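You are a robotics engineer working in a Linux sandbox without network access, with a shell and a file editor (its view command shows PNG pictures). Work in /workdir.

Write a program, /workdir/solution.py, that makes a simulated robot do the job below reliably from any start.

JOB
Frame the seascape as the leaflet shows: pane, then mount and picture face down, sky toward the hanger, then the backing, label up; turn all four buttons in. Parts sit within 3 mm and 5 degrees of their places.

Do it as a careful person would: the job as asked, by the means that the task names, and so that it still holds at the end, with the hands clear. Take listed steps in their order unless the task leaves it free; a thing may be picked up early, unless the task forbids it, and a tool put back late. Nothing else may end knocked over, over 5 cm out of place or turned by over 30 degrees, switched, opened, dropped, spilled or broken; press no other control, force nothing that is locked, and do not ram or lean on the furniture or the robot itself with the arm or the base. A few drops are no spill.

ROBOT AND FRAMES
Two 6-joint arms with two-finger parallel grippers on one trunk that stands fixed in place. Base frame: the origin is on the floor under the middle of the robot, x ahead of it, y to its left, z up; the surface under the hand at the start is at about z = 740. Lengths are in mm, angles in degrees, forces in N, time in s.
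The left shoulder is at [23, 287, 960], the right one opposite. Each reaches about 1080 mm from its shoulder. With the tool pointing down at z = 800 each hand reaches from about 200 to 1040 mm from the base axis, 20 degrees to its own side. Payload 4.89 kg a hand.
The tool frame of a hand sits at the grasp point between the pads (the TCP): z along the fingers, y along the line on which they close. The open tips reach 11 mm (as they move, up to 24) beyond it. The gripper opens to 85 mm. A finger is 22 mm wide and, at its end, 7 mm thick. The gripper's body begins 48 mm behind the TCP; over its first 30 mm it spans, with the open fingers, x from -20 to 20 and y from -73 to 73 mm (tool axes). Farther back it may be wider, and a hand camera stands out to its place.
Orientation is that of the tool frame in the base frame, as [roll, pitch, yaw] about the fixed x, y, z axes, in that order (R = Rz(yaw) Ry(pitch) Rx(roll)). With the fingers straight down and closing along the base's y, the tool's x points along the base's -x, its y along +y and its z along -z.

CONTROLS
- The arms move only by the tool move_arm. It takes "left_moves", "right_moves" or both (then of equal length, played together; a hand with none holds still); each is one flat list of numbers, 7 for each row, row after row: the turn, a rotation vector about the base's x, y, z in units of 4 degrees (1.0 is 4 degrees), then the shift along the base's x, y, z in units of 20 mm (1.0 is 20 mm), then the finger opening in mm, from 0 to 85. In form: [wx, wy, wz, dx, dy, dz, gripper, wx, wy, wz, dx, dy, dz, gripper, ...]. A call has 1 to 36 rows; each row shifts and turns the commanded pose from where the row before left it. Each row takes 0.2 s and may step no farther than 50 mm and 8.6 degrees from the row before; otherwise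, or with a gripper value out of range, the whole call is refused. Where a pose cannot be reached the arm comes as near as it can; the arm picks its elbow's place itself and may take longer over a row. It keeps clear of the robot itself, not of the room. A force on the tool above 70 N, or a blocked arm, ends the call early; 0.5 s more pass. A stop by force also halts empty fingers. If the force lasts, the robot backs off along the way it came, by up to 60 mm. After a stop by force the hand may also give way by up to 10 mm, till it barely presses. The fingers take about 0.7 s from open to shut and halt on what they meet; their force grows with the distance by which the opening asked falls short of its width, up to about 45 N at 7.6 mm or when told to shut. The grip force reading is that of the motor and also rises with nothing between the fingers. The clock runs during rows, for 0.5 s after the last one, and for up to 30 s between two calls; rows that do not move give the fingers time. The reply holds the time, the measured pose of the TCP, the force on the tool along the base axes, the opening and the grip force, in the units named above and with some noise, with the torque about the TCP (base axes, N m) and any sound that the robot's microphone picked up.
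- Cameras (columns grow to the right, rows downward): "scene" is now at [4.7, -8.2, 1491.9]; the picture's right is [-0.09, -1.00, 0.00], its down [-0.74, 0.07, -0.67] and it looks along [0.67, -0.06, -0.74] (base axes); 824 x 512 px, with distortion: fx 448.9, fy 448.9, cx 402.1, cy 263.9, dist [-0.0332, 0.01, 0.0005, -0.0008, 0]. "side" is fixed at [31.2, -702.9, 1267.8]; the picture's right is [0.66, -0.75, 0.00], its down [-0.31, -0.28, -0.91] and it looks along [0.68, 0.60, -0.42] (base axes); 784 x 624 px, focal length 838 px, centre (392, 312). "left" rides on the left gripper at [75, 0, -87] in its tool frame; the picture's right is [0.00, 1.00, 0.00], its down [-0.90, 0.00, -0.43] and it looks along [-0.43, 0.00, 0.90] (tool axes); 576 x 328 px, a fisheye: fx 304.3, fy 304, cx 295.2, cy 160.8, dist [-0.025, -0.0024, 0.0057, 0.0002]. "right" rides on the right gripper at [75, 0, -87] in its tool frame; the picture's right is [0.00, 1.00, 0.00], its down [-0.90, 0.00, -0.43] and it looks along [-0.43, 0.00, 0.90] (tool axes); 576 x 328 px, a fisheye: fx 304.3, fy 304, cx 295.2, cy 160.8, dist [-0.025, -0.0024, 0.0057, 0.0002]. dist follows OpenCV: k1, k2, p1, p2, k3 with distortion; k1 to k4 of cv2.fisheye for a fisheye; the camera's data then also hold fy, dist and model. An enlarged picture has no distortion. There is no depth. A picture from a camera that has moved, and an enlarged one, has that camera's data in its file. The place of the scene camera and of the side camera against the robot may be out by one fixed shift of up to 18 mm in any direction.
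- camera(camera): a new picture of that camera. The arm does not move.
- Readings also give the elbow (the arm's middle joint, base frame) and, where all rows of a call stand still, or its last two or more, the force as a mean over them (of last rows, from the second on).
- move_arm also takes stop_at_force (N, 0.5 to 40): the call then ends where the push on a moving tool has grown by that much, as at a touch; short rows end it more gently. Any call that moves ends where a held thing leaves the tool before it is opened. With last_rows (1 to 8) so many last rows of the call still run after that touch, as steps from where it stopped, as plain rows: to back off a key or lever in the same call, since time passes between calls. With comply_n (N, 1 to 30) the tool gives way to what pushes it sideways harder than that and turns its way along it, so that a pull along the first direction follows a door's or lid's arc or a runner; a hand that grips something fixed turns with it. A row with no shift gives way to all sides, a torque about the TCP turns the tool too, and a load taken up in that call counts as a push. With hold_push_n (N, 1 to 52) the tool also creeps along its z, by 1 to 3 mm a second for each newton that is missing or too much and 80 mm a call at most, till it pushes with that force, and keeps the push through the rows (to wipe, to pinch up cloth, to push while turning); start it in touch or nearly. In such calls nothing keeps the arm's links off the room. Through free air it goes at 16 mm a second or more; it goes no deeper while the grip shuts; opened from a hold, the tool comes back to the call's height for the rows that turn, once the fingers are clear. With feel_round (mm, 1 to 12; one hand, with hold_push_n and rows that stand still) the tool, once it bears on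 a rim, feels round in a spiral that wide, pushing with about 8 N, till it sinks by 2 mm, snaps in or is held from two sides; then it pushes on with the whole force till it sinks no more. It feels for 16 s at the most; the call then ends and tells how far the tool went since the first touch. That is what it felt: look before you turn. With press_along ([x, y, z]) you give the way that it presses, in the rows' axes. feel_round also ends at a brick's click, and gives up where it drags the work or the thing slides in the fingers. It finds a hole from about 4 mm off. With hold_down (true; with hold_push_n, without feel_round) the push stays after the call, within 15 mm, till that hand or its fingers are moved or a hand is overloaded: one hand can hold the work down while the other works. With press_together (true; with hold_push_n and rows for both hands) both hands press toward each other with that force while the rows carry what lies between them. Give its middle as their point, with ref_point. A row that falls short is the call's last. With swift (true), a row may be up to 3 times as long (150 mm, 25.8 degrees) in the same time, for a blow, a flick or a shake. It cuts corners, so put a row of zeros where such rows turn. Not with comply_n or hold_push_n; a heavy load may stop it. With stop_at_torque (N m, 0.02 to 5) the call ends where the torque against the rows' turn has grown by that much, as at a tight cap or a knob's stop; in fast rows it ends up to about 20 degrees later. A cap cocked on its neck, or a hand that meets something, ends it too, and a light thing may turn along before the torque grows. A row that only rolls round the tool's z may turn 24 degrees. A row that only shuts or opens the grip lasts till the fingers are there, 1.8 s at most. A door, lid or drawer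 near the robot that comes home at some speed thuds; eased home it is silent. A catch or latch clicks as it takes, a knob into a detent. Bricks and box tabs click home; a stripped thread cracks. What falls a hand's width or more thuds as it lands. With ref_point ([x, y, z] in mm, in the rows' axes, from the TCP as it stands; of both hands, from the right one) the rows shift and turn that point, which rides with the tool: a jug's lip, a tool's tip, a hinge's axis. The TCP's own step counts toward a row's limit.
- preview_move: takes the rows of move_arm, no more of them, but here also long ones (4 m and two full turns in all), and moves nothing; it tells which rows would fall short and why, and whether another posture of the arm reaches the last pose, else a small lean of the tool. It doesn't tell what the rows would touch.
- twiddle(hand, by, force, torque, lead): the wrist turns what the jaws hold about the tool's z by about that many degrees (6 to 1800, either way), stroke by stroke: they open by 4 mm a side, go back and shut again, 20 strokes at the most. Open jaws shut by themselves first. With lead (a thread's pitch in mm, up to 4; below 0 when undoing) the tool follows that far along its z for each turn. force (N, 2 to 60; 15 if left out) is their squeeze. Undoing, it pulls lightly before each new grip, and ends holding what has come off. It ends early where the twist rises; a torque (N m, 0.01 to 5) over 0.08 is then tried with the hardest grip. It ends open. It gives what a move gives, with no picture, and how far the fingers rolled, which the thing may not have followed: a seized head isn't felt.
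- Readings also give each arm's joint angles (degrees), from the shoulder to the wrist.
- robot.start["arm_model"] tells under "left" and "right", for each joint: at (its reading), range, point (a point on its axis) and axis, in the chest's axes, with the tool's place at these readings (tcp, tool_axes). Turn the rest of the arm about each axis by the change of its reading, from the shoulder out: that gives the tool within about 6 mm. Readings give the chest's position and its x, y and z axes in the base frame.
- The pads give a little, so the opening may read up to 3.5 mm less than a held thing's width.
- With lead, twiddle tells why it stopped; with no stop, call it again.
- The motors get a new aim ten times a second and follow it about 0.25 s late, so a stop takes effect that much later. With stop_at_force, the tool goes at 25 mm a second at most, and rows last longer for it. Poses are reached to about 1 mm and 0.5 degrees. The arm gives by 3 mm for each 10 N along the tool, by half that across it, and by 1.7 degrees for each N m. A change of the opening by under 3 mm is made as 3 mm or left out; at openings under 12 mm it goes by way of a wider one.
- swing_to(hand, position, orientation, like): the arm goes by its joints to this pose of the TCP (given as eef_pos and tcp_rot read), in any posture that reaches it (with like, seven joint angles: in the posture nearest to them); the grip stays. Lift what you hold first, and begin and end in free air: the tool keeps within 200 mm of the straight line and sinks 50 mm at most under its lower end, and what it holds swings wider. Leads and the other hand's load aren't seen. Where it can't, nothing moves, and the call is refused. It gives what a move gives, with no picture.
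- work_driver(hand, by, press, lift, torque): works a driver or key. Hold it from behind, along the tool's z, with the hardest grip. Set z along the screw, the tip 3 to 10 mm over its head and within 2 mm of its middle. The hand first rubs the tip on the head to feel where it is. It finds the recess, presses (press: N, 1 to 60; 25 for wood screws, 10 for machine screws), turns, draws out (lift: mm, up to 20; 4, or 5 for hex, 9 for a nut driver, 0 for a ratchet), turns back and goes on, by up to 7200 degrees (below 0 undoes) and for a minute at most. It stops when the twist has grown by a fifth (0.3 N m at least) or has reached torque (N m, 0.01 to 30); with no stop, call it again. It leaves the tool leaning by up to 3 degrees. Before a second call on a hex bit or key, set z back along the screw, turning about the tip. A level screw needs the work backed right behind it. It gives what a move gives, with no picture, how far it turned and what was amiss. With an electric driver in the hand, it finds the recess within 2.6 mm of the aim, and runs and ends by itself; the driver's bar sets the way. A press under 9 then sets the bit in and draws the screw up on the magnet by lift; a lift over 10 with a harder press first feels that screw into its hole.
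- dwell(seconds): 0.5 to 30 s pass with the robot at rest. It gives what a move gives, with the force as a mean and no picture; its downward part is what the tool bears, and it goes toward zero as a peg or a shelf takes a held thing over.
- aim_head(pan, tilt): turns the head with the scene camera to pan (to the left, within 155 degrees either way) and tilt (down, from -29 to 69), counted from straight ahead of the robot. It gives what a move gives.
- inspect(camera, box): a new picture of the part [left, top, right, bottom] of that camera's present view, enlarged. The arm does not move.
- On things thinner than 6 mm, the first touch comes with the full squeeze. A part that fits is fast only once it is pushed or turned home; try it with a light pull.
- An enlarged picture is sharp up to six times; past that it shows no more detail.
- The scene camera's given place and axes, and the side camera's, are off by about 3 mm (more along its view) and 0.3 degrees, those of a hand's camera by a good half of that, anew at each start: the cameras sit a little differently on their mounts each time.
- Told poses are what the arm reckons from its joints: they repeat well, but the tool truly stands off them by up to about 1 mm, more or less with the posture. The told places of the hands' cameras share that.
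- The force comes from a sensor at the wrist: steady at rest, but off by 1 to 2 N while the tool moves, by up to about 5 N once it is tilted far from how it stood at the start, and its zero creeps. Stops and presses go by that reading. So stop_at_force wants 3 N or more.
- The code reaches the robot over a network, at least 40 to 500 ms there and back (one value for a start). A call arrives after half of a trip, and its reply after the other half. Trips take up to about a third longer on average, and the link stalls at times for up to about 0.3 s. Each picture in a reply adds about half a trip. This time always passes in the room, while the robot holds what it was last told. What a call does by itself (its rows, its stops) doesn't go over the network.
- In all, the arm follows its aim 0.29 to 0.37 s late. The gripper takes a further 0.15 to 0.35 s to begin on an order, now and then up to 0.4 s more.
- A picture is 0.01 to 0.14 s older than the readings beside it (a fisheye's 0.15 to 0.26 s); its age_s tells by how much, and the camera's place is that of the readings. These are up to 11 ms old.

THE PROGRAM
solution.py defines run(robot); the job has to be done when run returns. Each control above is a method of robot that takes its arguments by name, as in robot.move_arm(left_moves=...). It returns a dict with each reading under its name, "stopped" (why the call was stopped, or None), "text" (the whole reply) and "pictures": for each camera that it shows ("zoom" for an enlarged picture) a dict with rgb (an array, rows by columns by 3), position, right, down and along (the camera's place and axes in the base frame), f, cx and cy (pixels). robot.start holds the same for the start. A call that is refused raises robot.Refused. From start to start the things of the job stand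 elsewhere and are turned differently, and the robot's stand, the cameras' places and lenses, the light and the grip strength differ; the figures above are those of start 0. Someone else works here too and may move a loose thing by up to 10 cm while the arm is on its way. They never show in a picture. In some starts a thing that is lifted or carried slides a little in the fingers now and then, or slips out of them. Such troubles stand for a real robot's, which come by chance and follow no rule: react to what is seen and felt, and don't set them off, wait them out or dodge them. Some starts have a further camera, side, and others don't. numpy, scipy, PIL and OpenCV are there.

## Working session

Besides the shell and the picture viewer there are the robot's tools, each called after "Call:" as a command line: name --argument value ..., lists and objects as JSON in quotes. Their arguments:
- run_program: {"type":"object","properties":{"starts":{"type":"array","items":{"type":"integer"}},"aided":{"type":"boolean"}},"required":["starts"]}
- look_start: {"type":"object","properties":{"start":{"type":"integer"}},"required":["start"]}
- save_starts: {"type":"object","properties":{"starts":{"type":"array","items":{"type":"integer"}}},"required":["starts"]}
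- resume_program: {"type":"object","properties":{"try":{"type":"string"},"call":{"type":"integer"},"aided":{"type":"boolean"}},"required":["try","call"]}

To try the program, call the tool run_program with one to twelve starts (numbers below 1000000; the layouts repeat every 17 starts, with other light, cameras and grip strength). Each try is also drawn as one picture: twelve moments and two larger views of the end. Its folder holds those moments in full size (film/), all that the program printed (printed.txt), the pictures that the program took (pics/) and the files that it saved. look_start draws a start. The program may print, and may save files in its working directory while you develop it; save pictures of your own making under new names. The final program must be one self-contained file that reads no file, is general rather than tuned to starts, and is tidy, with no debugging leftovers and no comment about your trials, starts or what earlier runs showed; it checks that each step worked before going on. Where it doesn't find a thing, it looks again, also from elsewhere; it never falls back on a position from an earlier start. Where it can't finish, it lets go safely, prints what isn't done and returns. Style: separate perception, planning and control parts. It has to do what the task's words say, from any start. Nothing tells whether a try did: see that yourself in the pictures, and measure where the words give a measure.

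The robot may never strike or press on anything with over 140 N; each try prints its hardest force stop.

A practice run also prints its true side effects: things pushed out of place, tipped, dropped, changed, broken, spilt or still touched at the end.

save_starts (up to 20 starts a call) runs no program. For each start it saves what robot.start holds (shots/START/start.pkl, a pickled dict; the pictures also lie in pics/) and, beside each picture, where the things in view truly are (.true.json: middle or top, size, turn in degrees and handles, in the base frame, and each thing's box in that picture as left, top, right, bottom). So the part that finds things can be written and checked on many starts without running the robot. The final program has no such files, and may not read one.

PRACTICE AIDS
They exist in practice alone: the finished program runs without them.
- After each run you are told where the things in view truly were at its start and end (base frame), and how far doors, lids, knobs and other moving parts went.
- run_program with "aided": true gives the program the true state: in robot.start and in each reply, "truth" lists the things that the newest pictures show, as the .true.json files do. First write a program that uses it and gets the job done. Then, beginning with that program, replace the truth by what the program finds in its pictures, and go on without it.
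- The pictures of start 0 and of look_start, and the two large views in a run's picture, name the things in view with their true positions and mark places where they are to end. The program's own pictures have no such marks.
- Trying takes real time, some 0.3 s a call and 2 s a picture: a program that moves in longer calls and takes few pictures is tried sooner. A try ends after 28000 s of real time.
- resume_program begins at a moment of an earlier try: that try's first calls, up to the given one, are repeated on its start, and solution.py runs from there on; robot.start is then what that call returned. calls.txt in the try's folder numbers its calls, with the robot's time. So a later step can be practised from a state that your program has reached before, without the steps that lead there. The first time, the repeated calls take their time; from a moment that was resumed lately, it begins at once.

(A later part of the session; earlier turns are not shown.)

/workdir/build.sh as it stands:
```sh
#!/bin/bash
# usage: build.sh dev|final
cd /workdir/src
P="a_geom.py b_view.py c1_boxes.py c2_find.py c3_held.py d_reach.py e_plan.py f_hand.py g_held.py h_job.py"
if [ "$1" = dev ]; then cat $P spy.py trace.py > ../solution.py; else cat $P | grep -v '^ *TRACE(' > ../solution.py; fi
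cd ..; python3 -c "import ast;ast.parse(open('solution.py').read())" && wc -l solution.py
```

Call:
run_program --starts '[80,74,81,83,85,86,87,88,89,91]' --aided true

```text
start 80: the program ran to its end; ended at 579 s after 278 calls; force stops 0; side effects: none; picture: runs/019_start80/film.png
truly, at the start (base frame, mm): picture frame middle [855.0, -19.0, 753.0], turned 169.0 degrees; clear pane middle [771.0, -351.0, 813.0], turned -65.0 degrees; window mount middle [782.0, 229.0, 813.0], turned -62.0 degrees; seascape middle [898.0, -349.0, 813.0], turned -115.0 degrees; backing board middle [974.0, 242.0, 813.0], turned -114.0 degrees; slotted holder middle [780.0, 228.0, 753.0], turned -62.0 degrees; slotted holder middle [769.0, -352.0, 753.0], turned -65.0 degrees; near right turn button middle [826.0, 53.0, 766.0], turned to 0.0 degrees (shut 0.0, open 90.0); slotted holder middle [897.0, -348.0, 753.0], turned -115.0 degrees; far right turn button middle [797.0, -96.0, 766.0], turned to 0.0 degrees (shut 0.0, open 90.0); near left turn button middle [909.0, 37.0, 766.0], turned to 0.0 degrees (shut 0.0, open 90.0); far left turn button middle [880.0, -113.0, 766.0], turned to 0.0 degrees (shut 0.0, open 90.0); slotted holder middle [974.0, 242.0, 753.0], turned -114.0 degrees
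truly, at the end (base frame, mm): picture frame middle [809.0, -8.0, 753.0], turned 170.0 degrees; clear pane middle [807.0, -18.0, 754.0], turned 169.0 degrees; window mount middle [808.0, -18.0, 755.0], turned 170.0 degrees; seascape middle [807.0, -18.0, 757.0], turned 170.0 degrees; backing board middle [807.0, -18.0, 760.0], turned 170.0 degrees
truly, parts that move: near right turn button turns from 0 (shut) to 90 (open) degrees: 0 at the start, 0 to 90 on the way, 90 at the end; far right turn button turns from 0 (shut) to 90 (open) degrees: 0 at the start, 0 to 90 on the way, 90 at the end; near left turn button turns from 0 (shut) to 90 (open) degrees: 0 at the start, 0 to 90 on the way, 90 at the end; far left turn button turns from 0 (shut) to 90 (open) degrees: 0 at the start, 0 to 90 on the way, 90 at the end
The seascape is framed.

start 74: the program ran to its end; ended at 701 s after 281 calls; force stops 0; side effects: none; picture: runs/019_start74/film.png
truly, at the start (base frame, mm): picture frame middle [779.0, -7.0, 753.0], turned 119.0 degrees; clear pane middle [740.0, -274.0, 813.0], turned -65.0 degrees; window mount middle [788.0, 334.0, 813.0], turned -64.0 degrees; seascape middle [906.0, -311.0, 813.0], turned -122.0 degrees; backing board middle [948.0, 284.0, 813.0], turned -76.0 degrees; slotted holder middle [738.0, -275.0, 753.0], turned -65.0 degrees; far left turn button middle [724.0, -86.0, 766.0], turned to 0.0 degrees (shut 0.0, open 90.0); slotted holder middle [786.0, 333.0, 753.0], turned -64.0 degrees; far right turn button middle [683.0, -11.0, 766.0], turned to 0.0 degrees (shut 0.0, open 90.0); near right turn button middle [816.0, 62.0, 766.0], turned to 0.0 degrees (shut 0.0, open 90.0); slotted holder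 middle [904.0, -310.0, 753.0], turned -122.0 degrees
truly, at the end (base frame, mm): picture frame middle [778.0, -6.0, 753.0], turned 119.0 degrees; clear pane middle [769.0, -11.0, 754.0], turned 119.0 degrees; window mount middle [769.0, -11.0, 755.0], turned 119.0 degrees; seascape middle [769.0, -11.0, 757.0], turned 119.0 degrees; backing board middle [769.0, -11.0, 760.0], turned 119.0 degrees
truly, parts that move: far left turn button turns from 0 (shut) to 90 (open) degrees: 0 at the start, 0 to 90 on the way, 90 at the end; far right turn button turns from 0 (shut) to 90 (open) degrees: 0 at the start, 0 to 90 on the way, 90 at the end; near right turn button turns from 0 (shut) to 90 (open) degrees: 0 at the start, 0 to 90 on the way, 90 at the end; near left turn button turns from 0 (shut) to 90 (open) degrees: 0 at the start, 0 to 90 on the way, 90 at the end
The seascape is framed.

start 81: the program ran to its end; ended at 560 s after 255 calls; force stops 0; side effects: none; picture: runs/019_start81/film.png
truly, at the start (base frame, mm): picture frame middle [676.0, -70.0, 753.0], turned -14.0 degrees; clear pane middle [590.0, -325.0, 813.0], turned -72.0 degrees; window mount middle [598.0, 219.0, 813.0], turned -113.0 degrees; seascape middle [734.0, -313.0, 813.0], turned -66.0 degrees; backing board middle [710.0, 284.0, 813.0], turned -90.0 degrees; slotted holder middle [710.0, 284.0, 753.0], turned -90.0 degrees; slotted holder middle [596.0, 219.0, 753.0], turned -113.0 degrees; slotted holder middle [588.0, -325.0, 753.0], turned -72.0 degrees; near left turn button middle [618.0, -123.0, 766.0], turned to 0.0 degrees (shut 0.0, open 90.0); near right turn button middle [701.0, -144.0, 766.0], turned to 0.0 degrees (shut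 0.0, open 90.0); far left turn button middle [656.0, 24.0, 766.0], turned to 0.0 degrees (shut 0.0, open 90.0); slotted holder middle [732.0, -314.0, 753.0], turned -66.0 degrees; far right turn button middle [738.0, 3.0, 766.0], turned to 0.0 degrees (shut 0.0, open 90.0)
truly, at the end (base frame, mm): picture frame middle [677.0, -65.0, 753.0], turned -14.0 degrees; clear pane middle [681.0, -55.0, 754.0], turned -14.0 degrees; window mount middle [679.0, -54.0, 755.0], turned -14.0 degrees; seascape middle [681.0, -55.0, 757.0], turned -14.0 degrees; backing board middle [680.0, -55.0, 760.0], turned -14.0 degrees
truly, parts that move: near left turn button turns from 0 (shut) to 90 (open) degrees: 0 at the start, 0 to 90 on the way, 90 at the end; near right turn button turns from 0 (shut) to 90 (open) degrees: 0 at the start, 0 to 90 on the way, 90 at the end; far left turn button turns from 0 (shut) to 90 (open) degrees: 0 at the start, 0 to 90 on the way, 90 at the end; far right turn button turns from 0 (shut) to 90 (open) degrees: 0 at the start, 0 to 90 on the way, 90 at the end
The seascape is framed.

start 83: the program ran to its end; ended at 564 s after 267 calls; force stops 0; side effects: none; picture: runs/019_start83/film.png
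truly, at the start (base frame, mm): picture frame middle [656.0, 6.0, 753.0], turned -21.0 degrees; clear pane middle [606.0, -270.0, 813.0], turned -71.0 degrees; window mount middle [572.0, 315.0, 813.0], turned -119.0 degrees; seascape middle [752.0, -268.0, 813.0], turned -102.0 degrees; backing board middle [723.0, 254.0, 813.0], turned -116.0 degrees; slotted holder middle [571.0, 316.0, 753.0], turned -119.0 degrees; slotted holder middle [604.0, -271.0, 753.0], turned -71.0 degrees; slotted holder middle [723.0, 253.0, 753.0], turned -116.0 degrees; slotted holder middle [750.0, -268.0, 753.0], turned -102.0 degrees; far left turn button middle [647.0, 102.0, 766.0], turned to 0.0 degrees (shut 0.0, open 90.0); near right turn button middle [673.0, -70.0, 766.0], turned to 0.0 degrees (shut 0.0, open 90.0); far right turn button middle [727.0, 72.0, 766.0], turned to 0.0 degrees (shut 0.0, open 90.0); near left turn button middle [593.0, -40.0, 766.0], turned to 0.0 degrees (shut 0.0, open 90.0)
truly, at the end (base frame, mm): picture frame middle [659.0, 15.0, 753.0], turned -20.0 degrees; clear pane middle [663.0, 24.0, 754.0], turned -20.0 degrees; window mount middle [662.0, 25.0, 755.0], turned -20.0 degrees; seascape middle [662.0, 25.0, 757.0], turned -20.0 degrees; backing board middle [662.0, 25.0, 760.0], turned -20.0 degrees; slotted holder middle [571.0, 315.0, 753.0], turned -119.0 degrees
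truly, parts that move: far left turn button turns from 0 (shut) to 90 (open) degrees: 0 at the start, 0 to 90 on the way, 90 at the end; near right turn button turns from 0 (shut) to 90 (open) degrees: 0 at the start, 0 to 90 on the way, 90 at the end; far right turn button turns from 0 (shut) to 90 (open) degrees: 0 at the start, 0 to 90 on the way, 90 at the end; near left turn button turns from 0 (shut) to 90 (open) degrees: 0 at the start, 0 to 90 on the way, 90 at the end
The seascape is framed.

start 85: the program ran to its end; ended at 539 s after 265 calls; force stops 0; side effects: none; picture: runs/019_start85/film.png
truly, at the start (base frame, mm): picture frame middle [612.0, -68.0, 753.0], turned -8.0 degrees; clear pane middle [521.0, -364.0, 813.0], turned -113.0 degrees; window mount middle [541.0, 170.0, 813.0], turned -111.0 degrees; seascape middle [771.0, -364.0, 813.0], turned -58.0 degrees; backing board middle [653.0, 205.0, 813.0], turned -101.0 degrees; far left turn button middle [582.0, 24.0, 766.0], turned to 0.0 degrees (shut 0.0, open 90.0); far right turn button middle [666.0, 12.0, 766.0], turned to 0.0 degrees (shut 0.0, open 90.0); slotted holder middle [539.0, 171.0, 753.0], turned -111.0 degrees; slotted holder middle [653.0, 205.0, 753.0], turned -101.0 degrees; near right turn button middle [645.0, -138.0, 766.0], turned to 0.0 degrees (shut 0.0, open 90.0); slotted holder middle [519.0, -364.0, 753.0], turned -113.0 degrees; near left turn button middle [560.0, -126.0, 766.0], turned to 0.0 degrees (shut 0.0, open 90.0); slotted holder middle [769.0, -365.0, 753.0], turned -58.0 degrees; leaflet middle [937.0, -54.0, 873.0], turned -92.0 degrees
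truly, at the end (base frame, mm): picture frame middle [612.0, -58.0, 753.0], turned -8.0 degrees; clear pane middle [614.0, -48.0, 754.0], turned -8.0 degrees; window mount middle [613.0, -47.0, 755.0], turned -8.0 degrees; seascape middle [614.0, -47.0, 757.0], turned -8.0 degrees; backing board middle [613.0, -47.0, 760.0], turned -8.0 degrees; slotted holder middle [520.0, -364.0, 753.0], turned -113.0 degrees
truly, parts that move: far left turn button turns from 0 (shut) to 90 (open) degrees: 0 at the start, 0 to 90 on the way, 90 at the end; far right turn button turns from 0 (shut) to 90 (open) degrees: 0 at the start, 0 to 90 on the way, 90 at the end; near right turn button turns from 0 (shut) to 90 (open) degrees: 0 at the start, 0 to 90 on the way, 90 at the end; near left turn button turns from 0 (shut) to 90 (open) degrees: 0 at the start, 0 to 90 on the way, 90 at the end
The seascape is framed.

start 86: the program ran to its end; ended at 565 s after 265 calls; force stops 0; side effects: none; picture: runs/019_start86/film.png
truly, at the start (base frame, mm): picture frame middle [743.0, 36.0, 753.0], turned 20.0 degrees; clear pane middle [649.0, -234.0, 813.0], turned -79.0 degrees; window mount middle [662.0, 301.0, 813.0], turned -59.0 degrees; seascape middle [830.0, -241.0, 813.0], turned -103.0 degrees; backing board middle [901.0, 354.0, 813.0], turned -127.0 degrees; slotted holder middle [647.0, -235.0, 753.0], turned -79.0 degrees; near left turn button middle [725.0, -40.0, 766.0], turned to 0.0 degrees (shut 0.0, open 90.0); slotted holder middle [828.0, -241.0, 753.0], turned -103.0 degrees; near right turn button middle [805.0, -11.0, 766.0], turned to 0.0 degrees (shut 0.0, open 90.0); slotted holder middle [660.0, 300.0, 753.0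], turned -59.0 degrees; far left turn button middle [673.0, 103.0, 766.0], turned to 0.0 degrees (shut 0.0, open 90.0); slotted holder middle [901.0, 354.0, 753.0], turned -127.0 degrees; far right turn button middle [753.0, 132.0, 766.0], turned to 0.0 degrees (shut 0.0, open 90.0)
truly, at the end (base frame, mm): picture frame middle [743.0, 38.0, 753.0], turned 20.0 degrees; clear pane middle [740.0, 48.0, 754.0], turned 20.0 degrees; window mount middle [740.0, 48.0, 755.0], turned 20.0 degrees; seascape middle [740.0, 48.0, 757.0], turned 20.0 degrees; backing board middle [740.0, 48.0, 760.0], turned 20.0 degrees
truly, parts that move: near left turn button turns from 0 (shut) to 90 (open) degrees: 0 at the start, 0 to 90 on the way, 90 at the end; near right turn button turns from 0 (shut) to 90 (open) degrees: 0 at the start, 0 to 90 on the way, 90 at the end; far left turn button turns from 0 (shut) to 90 (open) degrees: 0 at the start, 0 to 90 on the way, 90 at the end; far right turn button turns from 0 (shut) to 90 (open) degrees: 0 at the start, 0 to 90 on the way, 90 at the end
The seascape is framed.

start 87: the program ran to its end; ended at 661 s after 285 calls; force stops 0; side effects: none; picture: runs/019_start87/film.png
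truly, at the start (base frame, mm): picture frame middle [762.0, 78.0, 753.0], turned 81.0 degrees; clear pane middle [735.0, -175.0, 813.0], turned -57.0 degrees; window mount middle [679.0, 408.0, 813.0], turned -97.0 degrees; seascape middle [903.0, -176.0, 813.0], turned -94.0 degrees; backing board middle [873.0, 419.0, 813.0], turned -96.0 degrees; slotted holder middle [734.0, -176.0, 753.0], turned -57.0 degrees; far left turn button middle [670.0, 50.0, 766.0], turned to 0.0 degrees (shut 0.0, open 90.0); slotted holder middle [677.0, 409.0, 753.0], turned -97.0 degrees; far right turn button middle [684.0, 134.0, 766.0], turned to 0.0 degrees (shut 0.0, open 90.0); near left turn button middle [820.0, 26.0, 766.0], turned to 0.0 degrees (shut 0.0, open 90.0); slotted holder middle [901.0, -176.0, 753.0], turned -94.0 degrees
truly, at the end (base frame, mm): picture frame middle [758.0, 77.0, 753.0], turned 81.0 degrees; clear pane middle [748.0, 79.0, 754.0], turned 81.0 degrees; window mount middle [747.0, 79.0, 755.0], turned 81.0 degrees; seascape middle [747.0, 79.0, 757.0], turned 81.0 degrees; backing board middle [747.0, 79.0, 760.0], turned 81.0 degrees
truly, parts that move: far left turn button turns from 0 (shut) to 90 (open) degrees: 0 at the start, 0 to 90 on the way, 90 at the end; far right turn button turns from 0 (shut) to 90 (open) degrees: 0 at the start, 0 to 90 on the way, 90 at the end; near left turn button turns from 0 (shut) to 90 (open) degrees: 0 at the start, 0 to 90 on the way, 90 at the end; near right turn button turns from 0 (shut) to 90 (open) degrees: 0 at the start, 0 to 90 on the way, 90 at the end
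The seascape is framed.

start 88: the program ran to its end; ended at 588 s after 284 calls; force stops 0; side effects: none; picture: runs/019_start88/film.png
truly, at the start (base frame, mm): picture frame middle [714.0, 36.0, 753.0], turned 95.0 degrees; clear pane middle [674.0, -215.0, 813.0], turned -84.0 degrees; window mount middle [776.0, 370.0, 813.0], turned -118.0 degrees; seascape middle [895.0, -258.0, 813.0], turned -92.0 degrees; backing board middle [890.0, 357.0, 813.0], turned -81.0 degrees; slotted holder middle [774.0, 371.0, 753.0], turned -118.0 degrees; slotted holder middle [672.0, -215.0, 753.0], turned -84.0 degrees; far right turn button middle [624.0, 72.0, 766.0], turned to 0.0 degrees (shut 0.0, open 90.0); far left turn button middle [631.0, -13.0, 766.0], turned to 0.0 degrees (shut 0.0, open 90.0); slotted holder middle [890.0, 357.0, 753.0], turned -81.0 degrees; near right turn button middle [775.0, 84.0, 766.0], turned to 0.0 degrees (shut 0.0, open 90.0); near left turn button middle [782.0, -1.0, 766.0], turned to 0.0 degrees (shut 0.0, open 90.0); slotted holder middle [893.0, -258.0, 753.0], turned -92.0 degrees
truly, at the end (base frame, mm): picture frame middle [715.0, 38.0, 753.0], turned 94.0 degrees; clear pane middle [705.0, 37.0, 754.0], turned 94.0 degrees; window mount middle [704.0, 37.0, 755.0], turned 94.0 degrees; seascape middle [704.0, 37.0, 757.0], turned 94.0 degrees; backing board middle [704.0, 37.0, 760.0], turned 94.0 degrees
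truly, parts that move: far right turn button turns from 0 (shut) to 90 (open) degrees: 0 at the start, 0 to 90 on the way, 90 at the end; far left turn button turns from 0 (shut) to 90 (open) degrees: 0 at the start, 0 to 90 on the way, 90 at the end; near right turn button turns from 0 (shut) to 90 (open) degrees: 0 at the start, 0 to 90 on the way, 90 at the end; near left turn button turns from 0 (shut) to 90 (open) degrees: 0 at the start, 0 to 90 on the way, 90 at the end
The seascape is framed.

start 89: the program ran to its end; ended at 527 s after 258 calls; force stops 0; side effects: none; picture: runs/019_start89/film.png
truly, at the start (base frame, mm): picture frame middle [763.0, -51.0, 753.0], turned -78.0 degrees; clear pane middle [697.0, -377.0, 813.0], turned -101.0 degrees; window mount middle [666.0, 260.0, 813.0], turned -73.0 degrees; seascape middle [898.0, -303.0, 813.0], turned -110.0 degrees; backing board middle [805.0, 270.0, 813.0], turned -86.0 degrees; slotted holder middle [664.0, 259.0, 753.0], turned -73.0 degrees; slotted holder middle [806.0, 270.0, 753.0], turned -86.0 degrees; slotted holder middle [696.0, -377.0, 753.0], turned -101.0 degrees; near left turn button middle [690.0, -24.0, 766.0], turned to 0.0 degrees (shut 0.0, open 90.0); far left turn button middle [839.0, 9.0, 766.0], turned to 0.0 degrees (shut 0.0, open 90.0); near right turn button middle [708.0, -107.0, 766.0], turned to 0.0 degrees (shut 0.0, open 90.0); slotted holder middle [896.0, -303.0, 753.0], turned -110.0 degrees; far right turn button middle [857.0, -75.0, 766.0], turned to 0.0 degrees (shut 0.0, open 90.0); leaflet middle [1048.0, 27.0, 873.0], turned -82.0 degrees
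truly, at the end (base frame, mm): picture frame middle [768.0, -48.0, 753.0], turned -78.0 degrees; clear pane middle [779.0, -46.0, 754.0], turned -78.0 degrees; window mount middle [779.0, -46.0, 755.0], turned -78.0 degrees; seascape middle [779.0, -45.0, 757.0], turned -78.0 degrees; backing board middle [779.0, -45.0, 760.0], turned -78.0 degrees
truly, parts that move: near left turn button turns from 0 (shut) to 90 (open) degrees: 0 at the start, 0 to 90 on the way, 90 at the end; far left turn button turns from 0 (shut) to 90 (open) degrees: 0 at the start, 0 to 90 on the way, 90 at the end; near right turn button turns from 0 (shut) to 90 (open) degrees: 0 at the start, 0 to 90 on the way, 90 at the end; far right turn button turns from 0 (shut) to 90 (open) degrees: 0 at the start, 0 to 90 on the way, 90 at the end
The seascape is framed.

start 91: the program ran to its end; ended at 599 s after 290 calls; force stops 0; side effects: none; picture: runs/019_start91/film.png
truly, at the start (base frame, mm): picture frame middle [779.0, -7.0, 753.0], turned 119.0 degrees; clear pane middle [740.0, -274.0, 813.0], turned -65.0 degrees; window mount middle [788.0, 334.0, 813.0], turned -64.0 degrees; seascape middle [906.0, -311.0, 813.0], turned -122.0 degrees; backing board middle [948.0, 284.0, 813.0], turned -76.0 degrees; slotted holder middle [738.0, -275.0, 753.0], turned -65.0 degrees; far left turn button middle [724.0, -86.0, 766.0], turned to 0.0 degrees (shut 0.0, open 90.0); far right turn button middle [683.0, -11.0, 766.0], turned to 0.0 degrees (shut 0.0, open 90.0); slotted holder middle [904.0, -310.0, 753.0], turned -122.0 degrees
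truly, at the end (base frame, mm): picture frame middle [769.0, -13.0, 753.0], turned 119.0 degrees; clear pane middle [760.0, -17.0, 754.0], turned 118.0 degrees; window mount middle [760.0, -17.0, 755.0], turned 119.0 degrees; seascape middle [760.0, -17.0, 757.0], turned 118.0 degrees; backing board middle [761.0, -18.0, 760.0], turned 119.0 degrees
truly, parts that move: far left turn button turns from 0 (shut) to 90 (open) degrees: 0 at the start, 0 to 90 on the way, 90 at the end; far right turn button turns from 0 (shut) to 90 (open) degrees: 0 at the start, 0 to 90 on the way, 90 at the end; near right turn button turns from 0 (shut) to 90 (open) degrees: 0 at the start, 0 to 90 on the way, 90 at the end; near left turn button turns from 0 (shut) to 90 (open) degrees: 0 at the start, 0 to 90 on the way, 90 at the end
The seascape is framed.
```

```bash
cd /workdir && python3 tmp/trace.py runs/018_* runs/019_* | cut -c1-130; for d in runs/018_* runs/019_*; do echo -n "$d: "; grep -E ' (touch|seat) ' $d/trace.txt | sed -E 's/#[0-9]+ (touch|seat) [a-z]+ (True )?//' | tr '\n' ' '; grep -c None $d/trace.txt; done
```

```text
== runs/018_start56
   30 60.8 frame picture frame moved [855.0, 34.0, 753.0] [816.0, 15.0, 753.0] 3.0
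   163 330.6 frame seascape slid [-1.  0. 25.] -> [-0. -1. 28.] [756.0, 885.0] gap 2.0
== runs/018_start65
   86 191.3 look window mount slid [-0. -1. 38.] -> [-0. -0. 42.] [776.0, 908.0] gap 0.8
   194 434.0 look backing board slid [-0.  0. 25.] -> [ 0.  1. 31.] [776.0, 907.0] gap 2.7
== runs/018_start67
   30 67.7 frame picture frame moved [818.0, -48.0, 753.0] [784.0, -29.0, 753.0] 29.0
== runs/018_start73
   30 61.7 frame picture frame moved [855.0, 34.0, 753.0] [814.0, 14.0, 753.0] 3.0
== runs/018_start77
   30 65.7 frame picture frame moved [824.0, 56.0, 753.0] [790.0, 66.0, 753.0] -115.0
   188 426.4 look backing board slid [ 0. -0. 25.] -> [-0. -0. 29.] [778.0, 908.0] gap 2.8
== runs/018_start80
   30 60.8 frame picture frame moved [855.0, -20.0, 753.0] [811.0, 1.0, 753.0] 169.0
== runs/019_start74
   37 89.8 look clear pane slid [ 0.  1. 26.] -> [ 0. -0. 29.] [779.0, 911.0] gap 1.9
== runs/019_start80
   30 59.4 frame picture frame moved [855.0, -20.0, 753.0] [811.0, 0.0, 753.0] 169.0
== runs/019_start81
== runs/019_start83
   78 168.3 holder window mount slid [-1.  0. 37.] -> [-2.  0. 50.] [769.0, 899.0] gap 1.2
   91 191.7 look window mount slid [-2.  0. 50.] -> [-2.  0. 39.] [740.0, 870.0] gap 0.9
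   107 218.2 frame window mount slid [-2.  0. 39.] -> [-2. -1. 41.] [780.0, 910.0] gap 0.9
== runs/019_start85
   37 71.9 look clear pane slid [ 0. -0. 25.] -> [-0. -0. 30.] [776.0, 907.0] gap 2.0
   186 374.4 look backing board slid [-1.  0. 25.] -> [-1.  0. 31.] [775.0, 907.0] gap 2.8
== runs/019_start86
== runs/019_start87
   198 461.0 look backing board slid [ 0.  0. 26.] -> [ 1.  0. 33.] [777.0, 908.0] gap 2.9
== runs/019_start88
== runs/019_start89
== runs/019_start91
   102 202.7 look window mount slid [-0. -0. 38.] -> [-1.  0. 43.] [775.0, 907.0] gap 1.2
   190 387.7 holder backing board slid [-0.  0. 25.] -> [-3. -0. 54.] [753.0, 883.0] gap 2.8
   201 409.4 look backing board slid [-3. -0. 54.] -> [ 1. -0. 27.] [740.0, 870.0] gap 2.8
   218 443.2 look backing board slid [ 1. -0. 27.] -> [ 1.  0. 33.] [777.0, 908.0] gap 2.8
runs/018_start56: [-0.1 -0.1] [0.2 0.3] [0.8 -0.5] [0.2 0.5] [2.3 2.3] [0.7 0.6] [1.0 1.3] [0.5 0.3] 0
runs/018_start65: [1.0 1.3] [-0.9 -0.9] [1.2 0.6] [-1.0 -0.7] [-0.8 -0.2] [-0.3 -0.4] [1.0 0.0] [-0.7 -0.6] 0
runs/018_start67: [-0.0 -1.3] [-0.8 -0.7] [-0.4 -0.7] [-0.4 -0.4] [0.6 0.6] [-0.1 -0.2] [0.8 -0.2] [-0.4 -0.2] 0
runs/018_start73: [0.2 -0.2] [-0.2 -0.3] [0.5 -0.2] [-0.4 -0.3] [0.0 0.3] [0.0 0.1] [-0.2 0.4] [0.0 0.0] 0
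runs/018_start77: [0.0 0.0] [-0.4 -0.4] [0.2 0.5] [-0.2 -0.3] [-0.5 0.5] [0.0 0.0] [-0.5 -0.2] [-0.2 -0.1] 0
runs/018_start80: [-0.7 -0.1] [-0.6 -0.5] [-0.3 -0.3] [-0.3 -0.3] [0.5 0.5] [-0.2 -0.4] 3
runs/019_start74: [1.2 0.9] [-0.6 -0.6] [0.2 0.8] [-0.7 -0.6] [-0.4 0.2] [0.0 -0.1] [1.2 1.2] [-0.6 -0.6] 0
runs/019_start80: [-0.6 -0.6] [-0.6 -0.8] [0.7 0.1] [-0.3 -0.3] [-0.4 0.6] [-0.2 -0.1] [0.3 -0.1] [-0.2 -0.3] 0
runs/019_start81: [0.9 -0.1] [-0.4 -0.2] [-0.1 -0.8] [-0.8 -0.4] [-0.3 0.0] [0.2 -0.1] [0.5 -0.1] [-0.5 -0.3] 0
runs/019_start83: [0.6 -0.3] [-0.5 -0.6] [1.1 1.7] [-1.2 -1.1] [-0.9 0.4] [-0.3 -0.3] [0.9 0.9] [-0.9 -0.7] 0
runs/019_start85: [0.8 0.2] [-0.3 -0.2] [0.9 0.9] [-0.6 -0.8] [-1.1 -0.5] [-0.1 -0.1] [1.9 1.3] [-0.5 -0.6] 0
runs/019_start86: [-0.7 -0.3] [-0.4 -0.5] [-0.0 -0.6] [-0.7 -0.7] [0.0 -0.6] [0.0 0.1] [0.9 0.6] [-0.4 -0.6] 0
runs/019_start87: [-1.3 -1.3] [-1.1 -0.9] [0.3 0.6] [-0.3 -0.2] [0.3 -0.3] [-0.8 -0.7] [0.5 0.5] [0.0 -0.3] 0
runs/019_start88: [1.2 1.5] [-1.0 -0.9] [1.2 1.2] [-0.5 -0.3] [0.9 -0.0] [-0.6 -0.3] [0.8 0.8] [-0.1 -0.2] 0
runs/019_start89: [0.1 -0.2] [-0.2 -0.2] [0.1 -0.2] [-0.3 -0.4] [0.3 -0.0] [0.2 0.1] [1.0 0.7] [-0.2 0.0] 0
runs/019_start91: [1.0 0.7] [-0.3 -0.5] [-0.7 -0.4] [-0.7 -0.7] [0.5 0.2] [-0.2 0.1] [0.2 0.2] [-0.4 -0.5] 0
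```

```bash
cd /workdir && ./build.sh final && awk 'length>100' solution.py | wc -l; grep -n -iE 'trace|spy|truth|debug|open\(|pickle|json|start [0-9]|trial|earlier run' solution.py; python3 - <<'E'
import ast,collections
src=open('/workdir/solution.py').read(); t=ast.parse(src)
defs=[n.name for n in ast.walk(t) if isinstance(n,(ast.FunctionDef,ast.ClassDef))]
tops=[x.id for n in t.body if isinstance(n,ast.Assign) for tt in n.targets for x in ast.walk(tt) if isinstance(x,ast.Name)]
use=collections.Counter([n.id for n in ast.walk(t) if isinstance(n,ast.Name) and isinstance(n.ctx,ast.Load)]+[n.attr for n in ast.walk(t) if isinstance(n,ast.Attribute) and isinstance(n.ctx,ast.Load)])
print('unused',[d for d in defs+tops if not use[d] and not d.startswith('__')])
for f in ast.walk(t):
    if isinstance(f,ast.FunctionDef):
        st={n.id for n in ast.walk(f) if isinstance(n,ast.Name) and isinstance(n.ctx,ast.Store)}|{a.arg for a in f.args.args}
        ld={n.id for n in ast.walk(f) if isinstance(n,ast.Name) and isinstance(n.ctx,ast.Load)}
        u=st-ld-{'_','self'}
        if u: print(f.name,u)
E
grep -n '#' solution.py | grep -v '====' | cut -c1-140 | sed -n 1,60p; tail -16 solution.py; md5sum solution.py
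```

```text
1350 solution.py
0
unused []
is_wood {'light'}
is_brass {'light'}
is_table {'light'}
match_scores {'score'}
20:# Dimensions and geometry
24:FRAME_BOX = np.array([121.0, 96.0, 22.0])   # half length, half width, height
25:RABBET = np.array([91.0, 66.0])             # half length and half width of the opening
26:LIP = 13.0                                  # height of the ledge that bears the pane
29:HOLDER_BOX = np.array([55.0, 30.0, 8.0])    # the holder's base; the sheet stands on it
31:HALF, HEIGHT = 90.0, 130.0                  # half length and height of a sheet
32:THICKNESS = {"pane": 2.0, "mount": 1.5, "seascape": 1.5, "backing": 3.0}   # in laying order
34:DOWN = np.diag([-1.0, 1.0, -1.0, 1.0])      # fingers down, closing along y
36:CELL = 4.0                                  # cell size of the plan of the table
136:# Perception
266:            flank = (eye @ outward - offset) / eye[2] * box[2]   # how wide the side face looks
268:            blurred = box[2] > 10.0 and 0.7 < flank < 3.5   # by a sliver of a high, dark side face
349:# How things look: patches of points, each with the test its colours pass and its weight.
420:        if kind == "pane":   # it shows so little that an empty holder would pass for it
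429:SLIDE_NOISE = [0.9, 1.5, 0.9]   # what fit_sheet may show of a sheet that has not slid
449:    flanks = ray[[0, 2]] / ray[1] * thickness / 2   # the edges' faces make it look larger
493:    spots = spots[8:-8, 8:-8]   # the match may shift by what is cut off
528:# Planning
606:TRAVEL_Z = TABLE + 195.0        # at this height of the TCP the fingers pass over standing sheets
607:GRIP_DEPTH = {"pane": 40.0, "mount": 28.0, "seascape": 40.0, "backing": 40.0}   # TCP under top edge
608:CARRY_HEIGHT = FIN_TOP + 6.0    # of a carried sheet's foot
609:LEAN = 10.0                     # of a sheet as it is stood in the rabbet
610:# A sheet enters askew, which gives it room; the pane less so, as its corners must meet the ledge.
612:DIAGONALS = [[(x, 51.0), (-x, -51.0)] for x in (-74.0, 74.0)]   # where a laid sheet is felt
613:NUDGE = 11.0                    # how far a fingertip goes to push a sheet off a rail
663:        wanted = np.where(FOOT[:, 0] == 0.0, 60.0, 28.0)   # the gripper is in the middle
788:# Control
890:        if not stopped and distance(self.pose, poses[-1]) > 2.5:   # rows count from the last aim
1049:# The job
1070:        self.waiting = list(THICKNESS)      # the sheets that are not yet in the frame
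1092:    # ---- looking ----
1173:    # ---- laying the sheets ----
1239:        for aside in (0.0, 0.0, 2.0, -2.0, 3.5, -3.5):   # where it catches on a rail, try beside
1295:    # ---- the buttons ----
        raise Trouble("a button does not turn in")


def run(robot):
    job = Job(robot)
    try:
        job.run()
    except Trouble as trouble:
        print(f"Stopped: {trouble}.")
    for hand in job.hands:
        try:
            hand.park()
        except Trouble as trouble:
            print(f"Not parked: {trouble}.")
    undone = job.undone()
    print("Not done: " + "; ".join(undone) + "." if undone else "The seascape is framed.")
3305bea742d3ca3ce16fa9b343c77a8e  solution.py
```

Call:
run_program --starts '[1003,1004,1005,1006,1007,1008,1009,1010,1011]'

```text
start 1003: the program ran to its end; ended at 580 s after 262 calls; force stops 0; side effects: none; picture: runs/020_start1003/film.png
truly, at the start (base frame, mm): picture frame middle [612.0, -68.0, 753.0], turned -8.0 degrees; clear pane middle [521.0, -364.0, 813.0], turned -113.0 degrees; window mount middle [541.0, 170.0, 813.0], turned -111.0 degrees; seascape middle [771.0, -364.0, 813.0], turned -58.0 degrees; backing board middle [653.0, 205.0, 813.0], turned -101.0 degrees; slotted holder middle [769.0, -365.0, 753.0], turned -58.0 degrees; near right turn button middle [645.0, -138.0, 766.0], turned to 0.0 degrees (shut 0.0, open 90.0); slotted holder middle [653.0, 205.0, 753.0], turned -101.0 degrees; slotted holder middle [519.0, -364.0, 753.0], turned -113.0 degrees; near left turn button middle [560.0, -126.0, 766.0], turned to 0.0 degrees (shut 0.0, open 90.0); slotted holder middle [539.0, 171.0, 753.0], turned -111.0 degrees; far right turn button middle [666.0,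 12.0, 766.0], turned to 0.0 degrees (shut 0.0, open 90.0); far left turn button middle [582.0, 24.0, 766.0], turned to 0.0 degrees (shut 0.0, open 90.0); leaflet middle [937.0, -54.0, 873.0], turned -92.0 degrees
truly, at the end (base frame, mm): picture frame middle [612.0, -61.0, 753.0], turned -8.0 degrees; clear pane middle [613.0, -50.0, 754.0], turned -8.0 degrees; window mount middle [614.0, -50.0, 755.0], turned -8.0 degrees; seascape middle [613.0, -50.0, 757.0], turned -8.0 degrees; backing board middle [614.0, -50.0, 760.0], turned -8.0 degrees; slotted holder middle [518.0, -363.0, 753.0], turned -113.0 degrees
truly, parts that move: near right turn button turns from 0 (shut) to 90 (open) degrees: 0 at the start, 0 to 90 on the way, 90 at the end; near left turn button turns from 0 (shut) to 90 (open) degrees: 0 at the start, 0 to 90 on the way, 90 at the end; far right turn button turns from 0 (shut) to 90 (open) degrees: 0 at the start, 0 to 90 on the way, 90 at the end; far left turn button turns from 0 (shut) to 90 (open) degrees: 0 at the start, 0 to 90 on the way, 90 at the end
The seascape is framed.

start 1004: the program ran to its end; ended at 533 s after 267 calls; force stops 0; side effects: none; picture: runs/020_start1004/film.png
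truly, at the start (base frame, mm): picture frame middle [743.0, 36.0, 753.0], turned 20.0 degrees; clear pane middle [649.0, -234.0, 813.0], turned -79.0 degrees; window mount middle [662.0, 301.0, 813.0], turned -59.0 degrees; seascape middle [830.0, -241.0, 813.0], turned -103.0 degrees; backing board middle [901.0, 354.0, 813.0], turned -127.0 degrees; slotted holder middle [660.0, 300.0, 753.0], turned -59.0 degrees; slotted holder middle [647.0, -235.0, 753.0], turned -79.0 degrees; slotted holder middle [901.0, 354.0, 753.0], turned -127.0 degrees; near left turn button middle [725.0, -40.0, 766.0], turned to 0.0 degrees (shut 0.0, open 90.0); far right turn button middle [753.0, 132.0, 766.0], turned to 0.0 degrees (shut 0.0, open 90.0); far left turn button middle [673.0, 103.0, 766.0], turned to 0.0 degrees (shut 0.0, open 90.0); near right turn button middle [805.0, -11.0, 766.0], turned to 0.0 degrees (shut 0.0, open 90.0); slotted holder middle [828.0, -241.0, 753.0], turned -103.0 degrees
truly, at the end (base frame, mm): picture frame middle [742.0, 39.0, 753.0], turned 20.0 degrees; clear pane middle [738.0, 48.0, 754.0], turned 20.0 degrees; window mount middle [738.0, 49.0, 755.0], turned 20.0 degrees; seascape middle [738.0, 49.0, 757.0], turned 20.0 degrees; backing board middle [739.0, 50.0, 760.0], turned 20.0 degrees
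truly, parts that move: near left turn button turns from 0 (shut) to 90 (open) degrees: 0 at the start, 0 to 90 on the way, 90 at the end; far right turn button turns from 0 (shut) to 90 (open) degrees: 0 at the start, 0 to 90 on the way, 90 at the end; far left turn button turns from 0 (shut) to 90 (open) degrees: 0 at the start, 0 to 90 on the way, 90 at the end; near right turn button turns from 0 (shut) to 90 (open) degrees: 0 at the start, 0 to 90 on the way, 90 at the end
The seascape is framed.

start 1005: the program ran to its end; ended at 699 s after 286 calls; force stops 0; side effects: none; picture: runs/020_start1005/film.png
truly, at the start (base frame, mm): picture frame middle [762.0, 78.0, 753.0], turned 81.0 degrees; clear pane middle [735.0, -175.0, 813.0], turned -57.0 degrees; window mount middle [679.0, 408.0, 813.0], turned -97.0 degrees; seascape middle [903.0, -176.0, 813.0], turned -94.0 degrees; backing board middle [873.0, 419.0, 813.0], turned -96.0 degrees; slotted holder middle [734.0, -176.0, 753.0], turned -57.0 degrees; slotted holder middle [677.0, 409.0, 753.0], turned -97.0 degrees; slotted holder middle [901.0, -176.0, 753.0], turned -94.0 degrees; far right turn button middle [684.0, 134.0, 766.0], turned to 0.0 degrees (shut 0.0, open 90.0); far left turn button middle [670.0, 50.0, 766.0], turned to 0.0 degrees (shut 0.0, open 90.0); near left turn button middle [820.0, 26.0, 766.0], turned to 0.0 degrees (shut 0.0, open 90.0); slotted holder middle [873.0, 419.0, 753.0], turned -96.0 degrees; near right turn button middle [834.0, 110.0, 766.0], turned to 0.0 degrees (shut 0.0, open 90.0)
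truly, at the end (base frame, mm): picture frame middle [759.0, 78.0, 753.0], turned 81.0 degrees; clear pane middle [749.0, 80.0, 754.0], turned 80.0 degrees; window mount middle [748.0, 80.0, 755.0], turned 80.0 degrees; seascape middle [748.0, 80.0, 757.0], turned 80.0 degrees; backing board middle [748.0, 79.0, 760.0], turned 80.0 degrees
truly, parts that move: far right turn button turns from 0 (shut) to 90 (open) degrees: 0 at the start, 0 to 90 on the way, 90 at the end; far left turn button turns from 0 (shut) to 90 (open) degrees: 0 at the start, 0 to 90 on the way, 90 at the end; near left turn button turns from 0 (shut) to 90 (open) degrees: 0 at the start, 0 to 90 on the way, 90 at the end; near right turn button turns from 0 (shut) to 90 (open) degrees: 0 at the start, 0 to 90 on the way, 90 at the end
The seascape is framed.

start 1006: the program ran to its end; ended at 620 s after 283 calls; force stops 0; side effects: none; picture: runs/020_start1006/film.png
truly, at the start (base frame, mm): picture frame middle [714.0, 37.0, 753.0], turned 95.0 degrees; clear pane middle [674.0, -215.0, 813.0], turned -84.0 degrees; window mount middle [776.0, 370.0, 813.0], turned -118.0 degrees; seascape middle [895.0, -258.0, 813.0], turned -92.0 degrees; backing board middle [890.0, 357.0, 813.0], turned -81.0 degrees; slotted holder middle [672.0, -215.0, 753.0], turned -84.0 degrees; far left turn button middle [631.0, -13.0, 766.0], turned to 0.0 degrees (shut 0.0, open 90.0); far right turn button middle [624.0, 72.0, 766.0], turned to 0.0 degrees (shut 0.0, open 90.0); slotted holder middle [774.0, 371.0, 753.0], turned -118.0 degrees; near left turn button middle [782.0, 0.0, 766.0], turned to 0.0 degrees (shut 0.0, open 90.0); near right turn button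 middle [775.0, 84.0, 766.0], turned to 0.0 degrees (shut 0.0, open 90.0)
truly, at the end (base frame, mm): picture frame middle [711.0, 40.0, 753.0], turned 93.0 degrees; clear pane middle [701.0, 39.0, 754.0], turned 93.0 degrees; window mount middle [700.0, 40.0, 755.0], turned 93.0 degrees; seascape middle [700.0, 39.0, 757.0], turned 94.0 degrees; backing board middle [700.0, 39.0, 760.0], turned 94.0 degrees
truly, parts that move: far left turn button turns from 0 (shut) to 90 (open) degrees: 0 at the start, 0 to 90 on the way, 90 at the end; far right turn button turns from 0 (shut) to 90 (open) degrees: 0 at the start, 0 to 90 on the way, 90 at the end; near left turn button turns from 0 (shut) to 90 (open) degrees: 0 at the start, 0 to 90 on the way, 90 at the end; near right turn button turns from 0 (shut) to 90 (open) degrees: 0 at the start, 0 to 90 on the way, 90 at the end
The seascape is framed.

start 1007: the program ran to its end; ended at 527 s after 259 calls; force stops 0; side effects: none; picture: runs/020_start1007/film.png
truly, at the start (base frame, mm): picture frame middle [763.0, -51.0, 753.0], turned -78.0 degrees; clear pane middle [697.0, -377.0, 813.0], turned -101.0 degrees; window mount middle [666.0, 260.0, 813.0], turned -73.0 degrees; seascape middle [898.0, -303.0, 813.0], turned -110.0 degrees; backing board middle [805.0, 270.0, 813.0], turned -86.0 degrees; slotted holder middle [664.0, 259.0, 753.0], turned -73.0 degrees; slotted holder middle [806.0, 270.0, 753.0], turned -86.0 degrees; slotted holder middle [696.0, -377.0, 753.0], turned -101.0 degrees; near right turn button middle [708.0, -107.0, 766.0], turned to 0.0 degrees (shut 0.0, open 90.0); near left turn button middle [690.0, -24.0, 766.0], turned to 0.0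 degrees (shut 0.0, open 90.0)
truly, at the end (base frame, mm): picture frame middle [770.0, -50.0, 753.0], turned -78.0 degrees; clear pane middle [780.0, -48.0, 754.0], turned -78.0 degrees; window mount middle [781.0, -47.0, 755.0], turned -78.0 degrees; seascape middle [781.0, -48.0, 757.0], turned -78.0 degrees; backing board middle [781.0, -47.0, 760.0], turned -78.0 degrees
truly, parts that move: near right turn button turns from 0 (shut) to 90 (open) degrees: 0 at the start, 0 to 90 on the way, 90 at the end; near left turn button turns from 0 (shut) to 90 (open) degrees: 0 at the start, 0 to 90 on the way, 90 at the end; far left turn button turns from 0 (shut) to 90 (open) degrees: 0 at the start, 0 to 90 on the way, 90 at the end; far right turn button turns from 0 (shut) to 90 (open) degrees: 0 at the start, 0 to 90 on the way, 90 at the end
The seascape is framed.

start 1008: the program ran to its end; ended at 634 s after 290 calls; force stops 0; side effects: none; picture: runs/020_start1008/film.png
truly, at the start (base frame, mm): picture frame middle [855.0, 34.0, 753.0], turned 3.0 degrees; clear pane middle [682.0, -193.0, 813.0], turned -102.0 degrees; window mount middle [694.0, 409.0, 813.0], turned -85.0 degrees; seascape middle [882.0, -228.0, 813.0], turned -110.0 degrees; backing board middle [786.0, 286.0, 813.0], turned -93.0 degrees; slotted holder middle [681.0, -193.0, 753.0], turned -102.0 degrees; slotted holder middle [692.0, 409.0, 753.0], turned -85.0 degrees; slotted holder middle [786.0, 286.0, 753.0], turned -93.0 degrees; slotted holder middle [880.0, -227.0, 753.0], turned -110.0 degrees; near left turn button middle [817.0, -34.0, 766.0], turned to 0.0 degrees (shut 0.0, open 90.0); far left turn button middle [808.0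, 118.0, 766.0], turned to 0.0 degrees (shut 0.0, open 90.0)
truly, at the end (base frame, mm): picture frame middle [810.0, 22.0, 753.0], turned 3.0 degrees; clear pane middle [810.0, 33.0, 754.0], turned 3.0 degrees; window mount middle [810.0, 34.0, 755.0], turned 3.0 degrees; seascape middle [810.0, 33.0, 757.0], turned 3.0 degrees; backing board middle [809.0, 33.0, 760.0], turned 3.0 degrees
truly, parts that move: near left turn button turns from 0 (shut) to 90 (open) degrees: 0 at the start, 0 to 90 on the way, 90 at the end; far left turn button turns from 0 (shut) to 90 (open) degrees: 0 at the start, 0 to 90 on the way, 90 at the end; far right turn button turns from 0 (shut) to 90 (open) degrees: 0 at the start, 0 to 90 on the way, 90 at the end; near right turn button turns from 0 (shut) to 90 (open) degrees: 0 at the start, 0 to 90 on the way, 90 at the end
The seascape is framed.

start 1009: the program ran to its end; ended at 609 s after 286 calls; force stops 0; side effects: none; picture: runs/020_start1009/film.png
truly, at the start (base frame, mm): picture frame middle [779.0, -7.0, 753.0], turned 119.0 degrees; clear pane middle [740.0, -274.0, 813.0], turned -65.0 degrees; window mount middle [788.0, 334.0, 813.0], turned -64.0 degrees; seascape middle [906.0, -311.0, 813.0], turned -122.0 degrees; backing board middle [948.0, 284.0, 813.0], turned -76.0 degrees; slotted holder middle [738.0, -275.0, 753.0], turned -65.0 degrees; far left turn button middle [724.0, -86.0, 766.0], turned to 0.0 degrees (shut 0.0, open 90.0); far right turn button middle [683.0, -11.0, 766.0], turned to 0.0 degrees (shut 0.0, open 90.0); slotted holder middle [904.0, -310.0, 753.0], turned -122.0 degrees; slotted holder middle [786.0, 333.0, 753.0], turned -64.0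 degrees; near left turn button middle [857.0, -13.0, 766.0], turned to 0.0 degrees (shut 0.0, open 90.0); near right turn button middle [816.0, 62.0, 766.0], turned to 0.0 degrees (shut 0.0, open 90.0)
truly, at the end (base frame, mm): picture frame middle [776.0, -8.0, 753.0], turned 120.0 degrees; clear pane middle [768.0, -13.0, 754.0], turned 120.0 degrees; window mount middle [767.0, -13.0, 755.0], turned 120.0 degrees; seascape middle [767.0, -14.0, 757.0], turned 120.0 degrees; backing board middle [767.0, -13.0, 760.0], turned 120.0 degrees
truly, parts that move: far left turn button turns from 0 (shut) to 90 (open) degrees: 0 at the start, 0 to 90 on the way, 90 at the end; far right turn button turns from 0 (shut) to 90 (open) degrees: 0 at the start, 0 to 90 on the way, 90 at the end; near left turn button turns from 0 (shut) to 90 (open) degrees: 0 at the start, 0 to 90 on the way, 90 at the end; near right turn button turns from 0 (shut) to 90 (open) degrees: 0 at the start, 0 to 90 on the way, 90 at the end
The seascape is framed.

start 1010: the program ran to its end; ended at 623 s after 283 calls; force stops 0; side effects: none; picture: runs/020_start1010/film.png
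truly, at the start (base frame, mm): picture frame middle [724.0, -63.0, 753.0], turned 151.0 degrees; clear pane middle [620.0, -352.0, 813.0], turned -99.0 degrees; window mount middle [654.0, 214.0, 813.0], turned -106.0 degrees; seascape middle [827.0, -374.0, 813.0], turned -114.0 degrees; backing board middle [795.0, 213.0, 813.0], turned -99.0 degrees; slotted holder middle [618.0, -352.0, 753.0], turned -99.0 degrees; far right turn button middle [645.0, -118.0, 766.0], turned to 0.0 degrees (shut 0.0, open 90.0); slotted holder middle [652.0, 215.0, 753.0], turned -106.0 degrees; near right turn button middle [718.0, 15.0, 766.0], turned to 0.0 degrees (shut 0.0, open 90.0); far left turn button middle [720.0, -159.0, 766.0], turned to 0.0 degrees (shut 0.0, open 90.0); slotted holder middle [795.0, 213.0, 753.0], turned -99.0 degrees; near left turn button middle [793.0, -26.0, 766.0], turned to 0.0 degrees (shut 0.0, open 90.0); slotted holder middle [825.0, -373.0, 753.0], turned -114.0 degrees
truly, at the end (base frame, mm): picture frame middle [726.0, -62.0, 753.0], turned 152.0 degrees; clear pane middle [720.0, -71.0, 754.0], turned 152.0 degrees; window mount middle [720.0, -71.0, 755.0], turned 152.0 degrees; seascape middle [721.0, -71.0, 757.0], turned 152.0 degrees; backing board middle [721.0, -71.0, 760.0], turned 152.0 degrees
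truly, parts that move: far right turn button turns from 0 (shut) to 90 (open) degrees: 0 at the start, 0 to 90 on the way, 90 at the end; near right turn button turns from 0 (shut) to 90 (open) degrees: 0 at the start, 0 to 90 on the way, 90 at the end; far left turn button turns from 0 (shut) to 90 (open) degrees: 0 at the start, 0 to 90 on the way, 90 at the end; near left turn button turns from 0 (shut) to 90 (open) degrees: 0 at the start, 0 to 90 on the way, 90 at the end
The seascape is framed.

start 1011: the program ran to its end; ended at 592 s after 287 calls; force stops 0; side effects: none; picture: runs/020_start1011/film.png
truly, at the start (base frame, mm): picture frame middle [710.0, -11.0, 753.0], turned 91.0 degrees; clear pane middle [585.0, -323.0, 813.0], turned -112.0 degrees; window mount middle [665.0, 282.0, 813.0], turned -116.0 degrees; seascape middle [829.0, -309.0, 813.0], turned -119.0 degrees; backing board middle [794.0, 311.0, 813.0], turned -105.0 degrees; slotted holder middle [584.0, -322.0, 753.0], turned -112.0 degrees; slotted holder middle [664.0, 282.0, 753.0], turned -116.0 degrees; slotted holder middle [827.0, -308.0, 753.0], turned -119.0 degrees; slotted holder middle [794.0, 311.0, 753.0], turned -105.0 degrees; far left turn button middle [625.0, -55.0, 766.0], turned to 0.0 degrees (shut 0.0, open 90.0); far right turn button middle [623.0, 30.0, 766.0], turned to 0.0 degrees (shut 0.0, open 90.0); near left turn button middle [777.0, -52.0, 766.0], turned to 0.0 degrees (shut 0.0, open 90.0); near right turn button middle [775.0, 33.0, 766.0], turned to 0.0 degrees (shut 0.0, open 90.0)
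truly, at the end (base frame, mm): picture frame middle [705.0, -11.0, 753.0], turned 91.0 degrees; clear pane middle [694.0, -10.0, 754.0], turned 91.0 degrees; window mount middle [694.0, -11.0, 755.0], turned 91.0 degrees; seascape middle [694.0, -11.0, 757.0], turned 91.0 degrees; backing board middle [694.0, -11.0, 760.0], turned 91.0 degrees
truly, parts that move: far left turn button turns from 0 (shut) to 90 (open) degrees: 0 at the start, 0 to 90 on the way, 90 at the end; far right turn button turns from 0 (shut) to 90 (open) degrees: 0 at the start, 0 to 90 on the way, 90 at the end; near left turn button turns from 0 (shut) to 90 (open) degrees: 0 at the start, 0 to 90 on the way, 90 at the end; near right turn button turns from 0 (shut) to 90 (open) degrees: 0 at the start, 0 to 90 on the way, 90 at the end
The seascape is framed.
```

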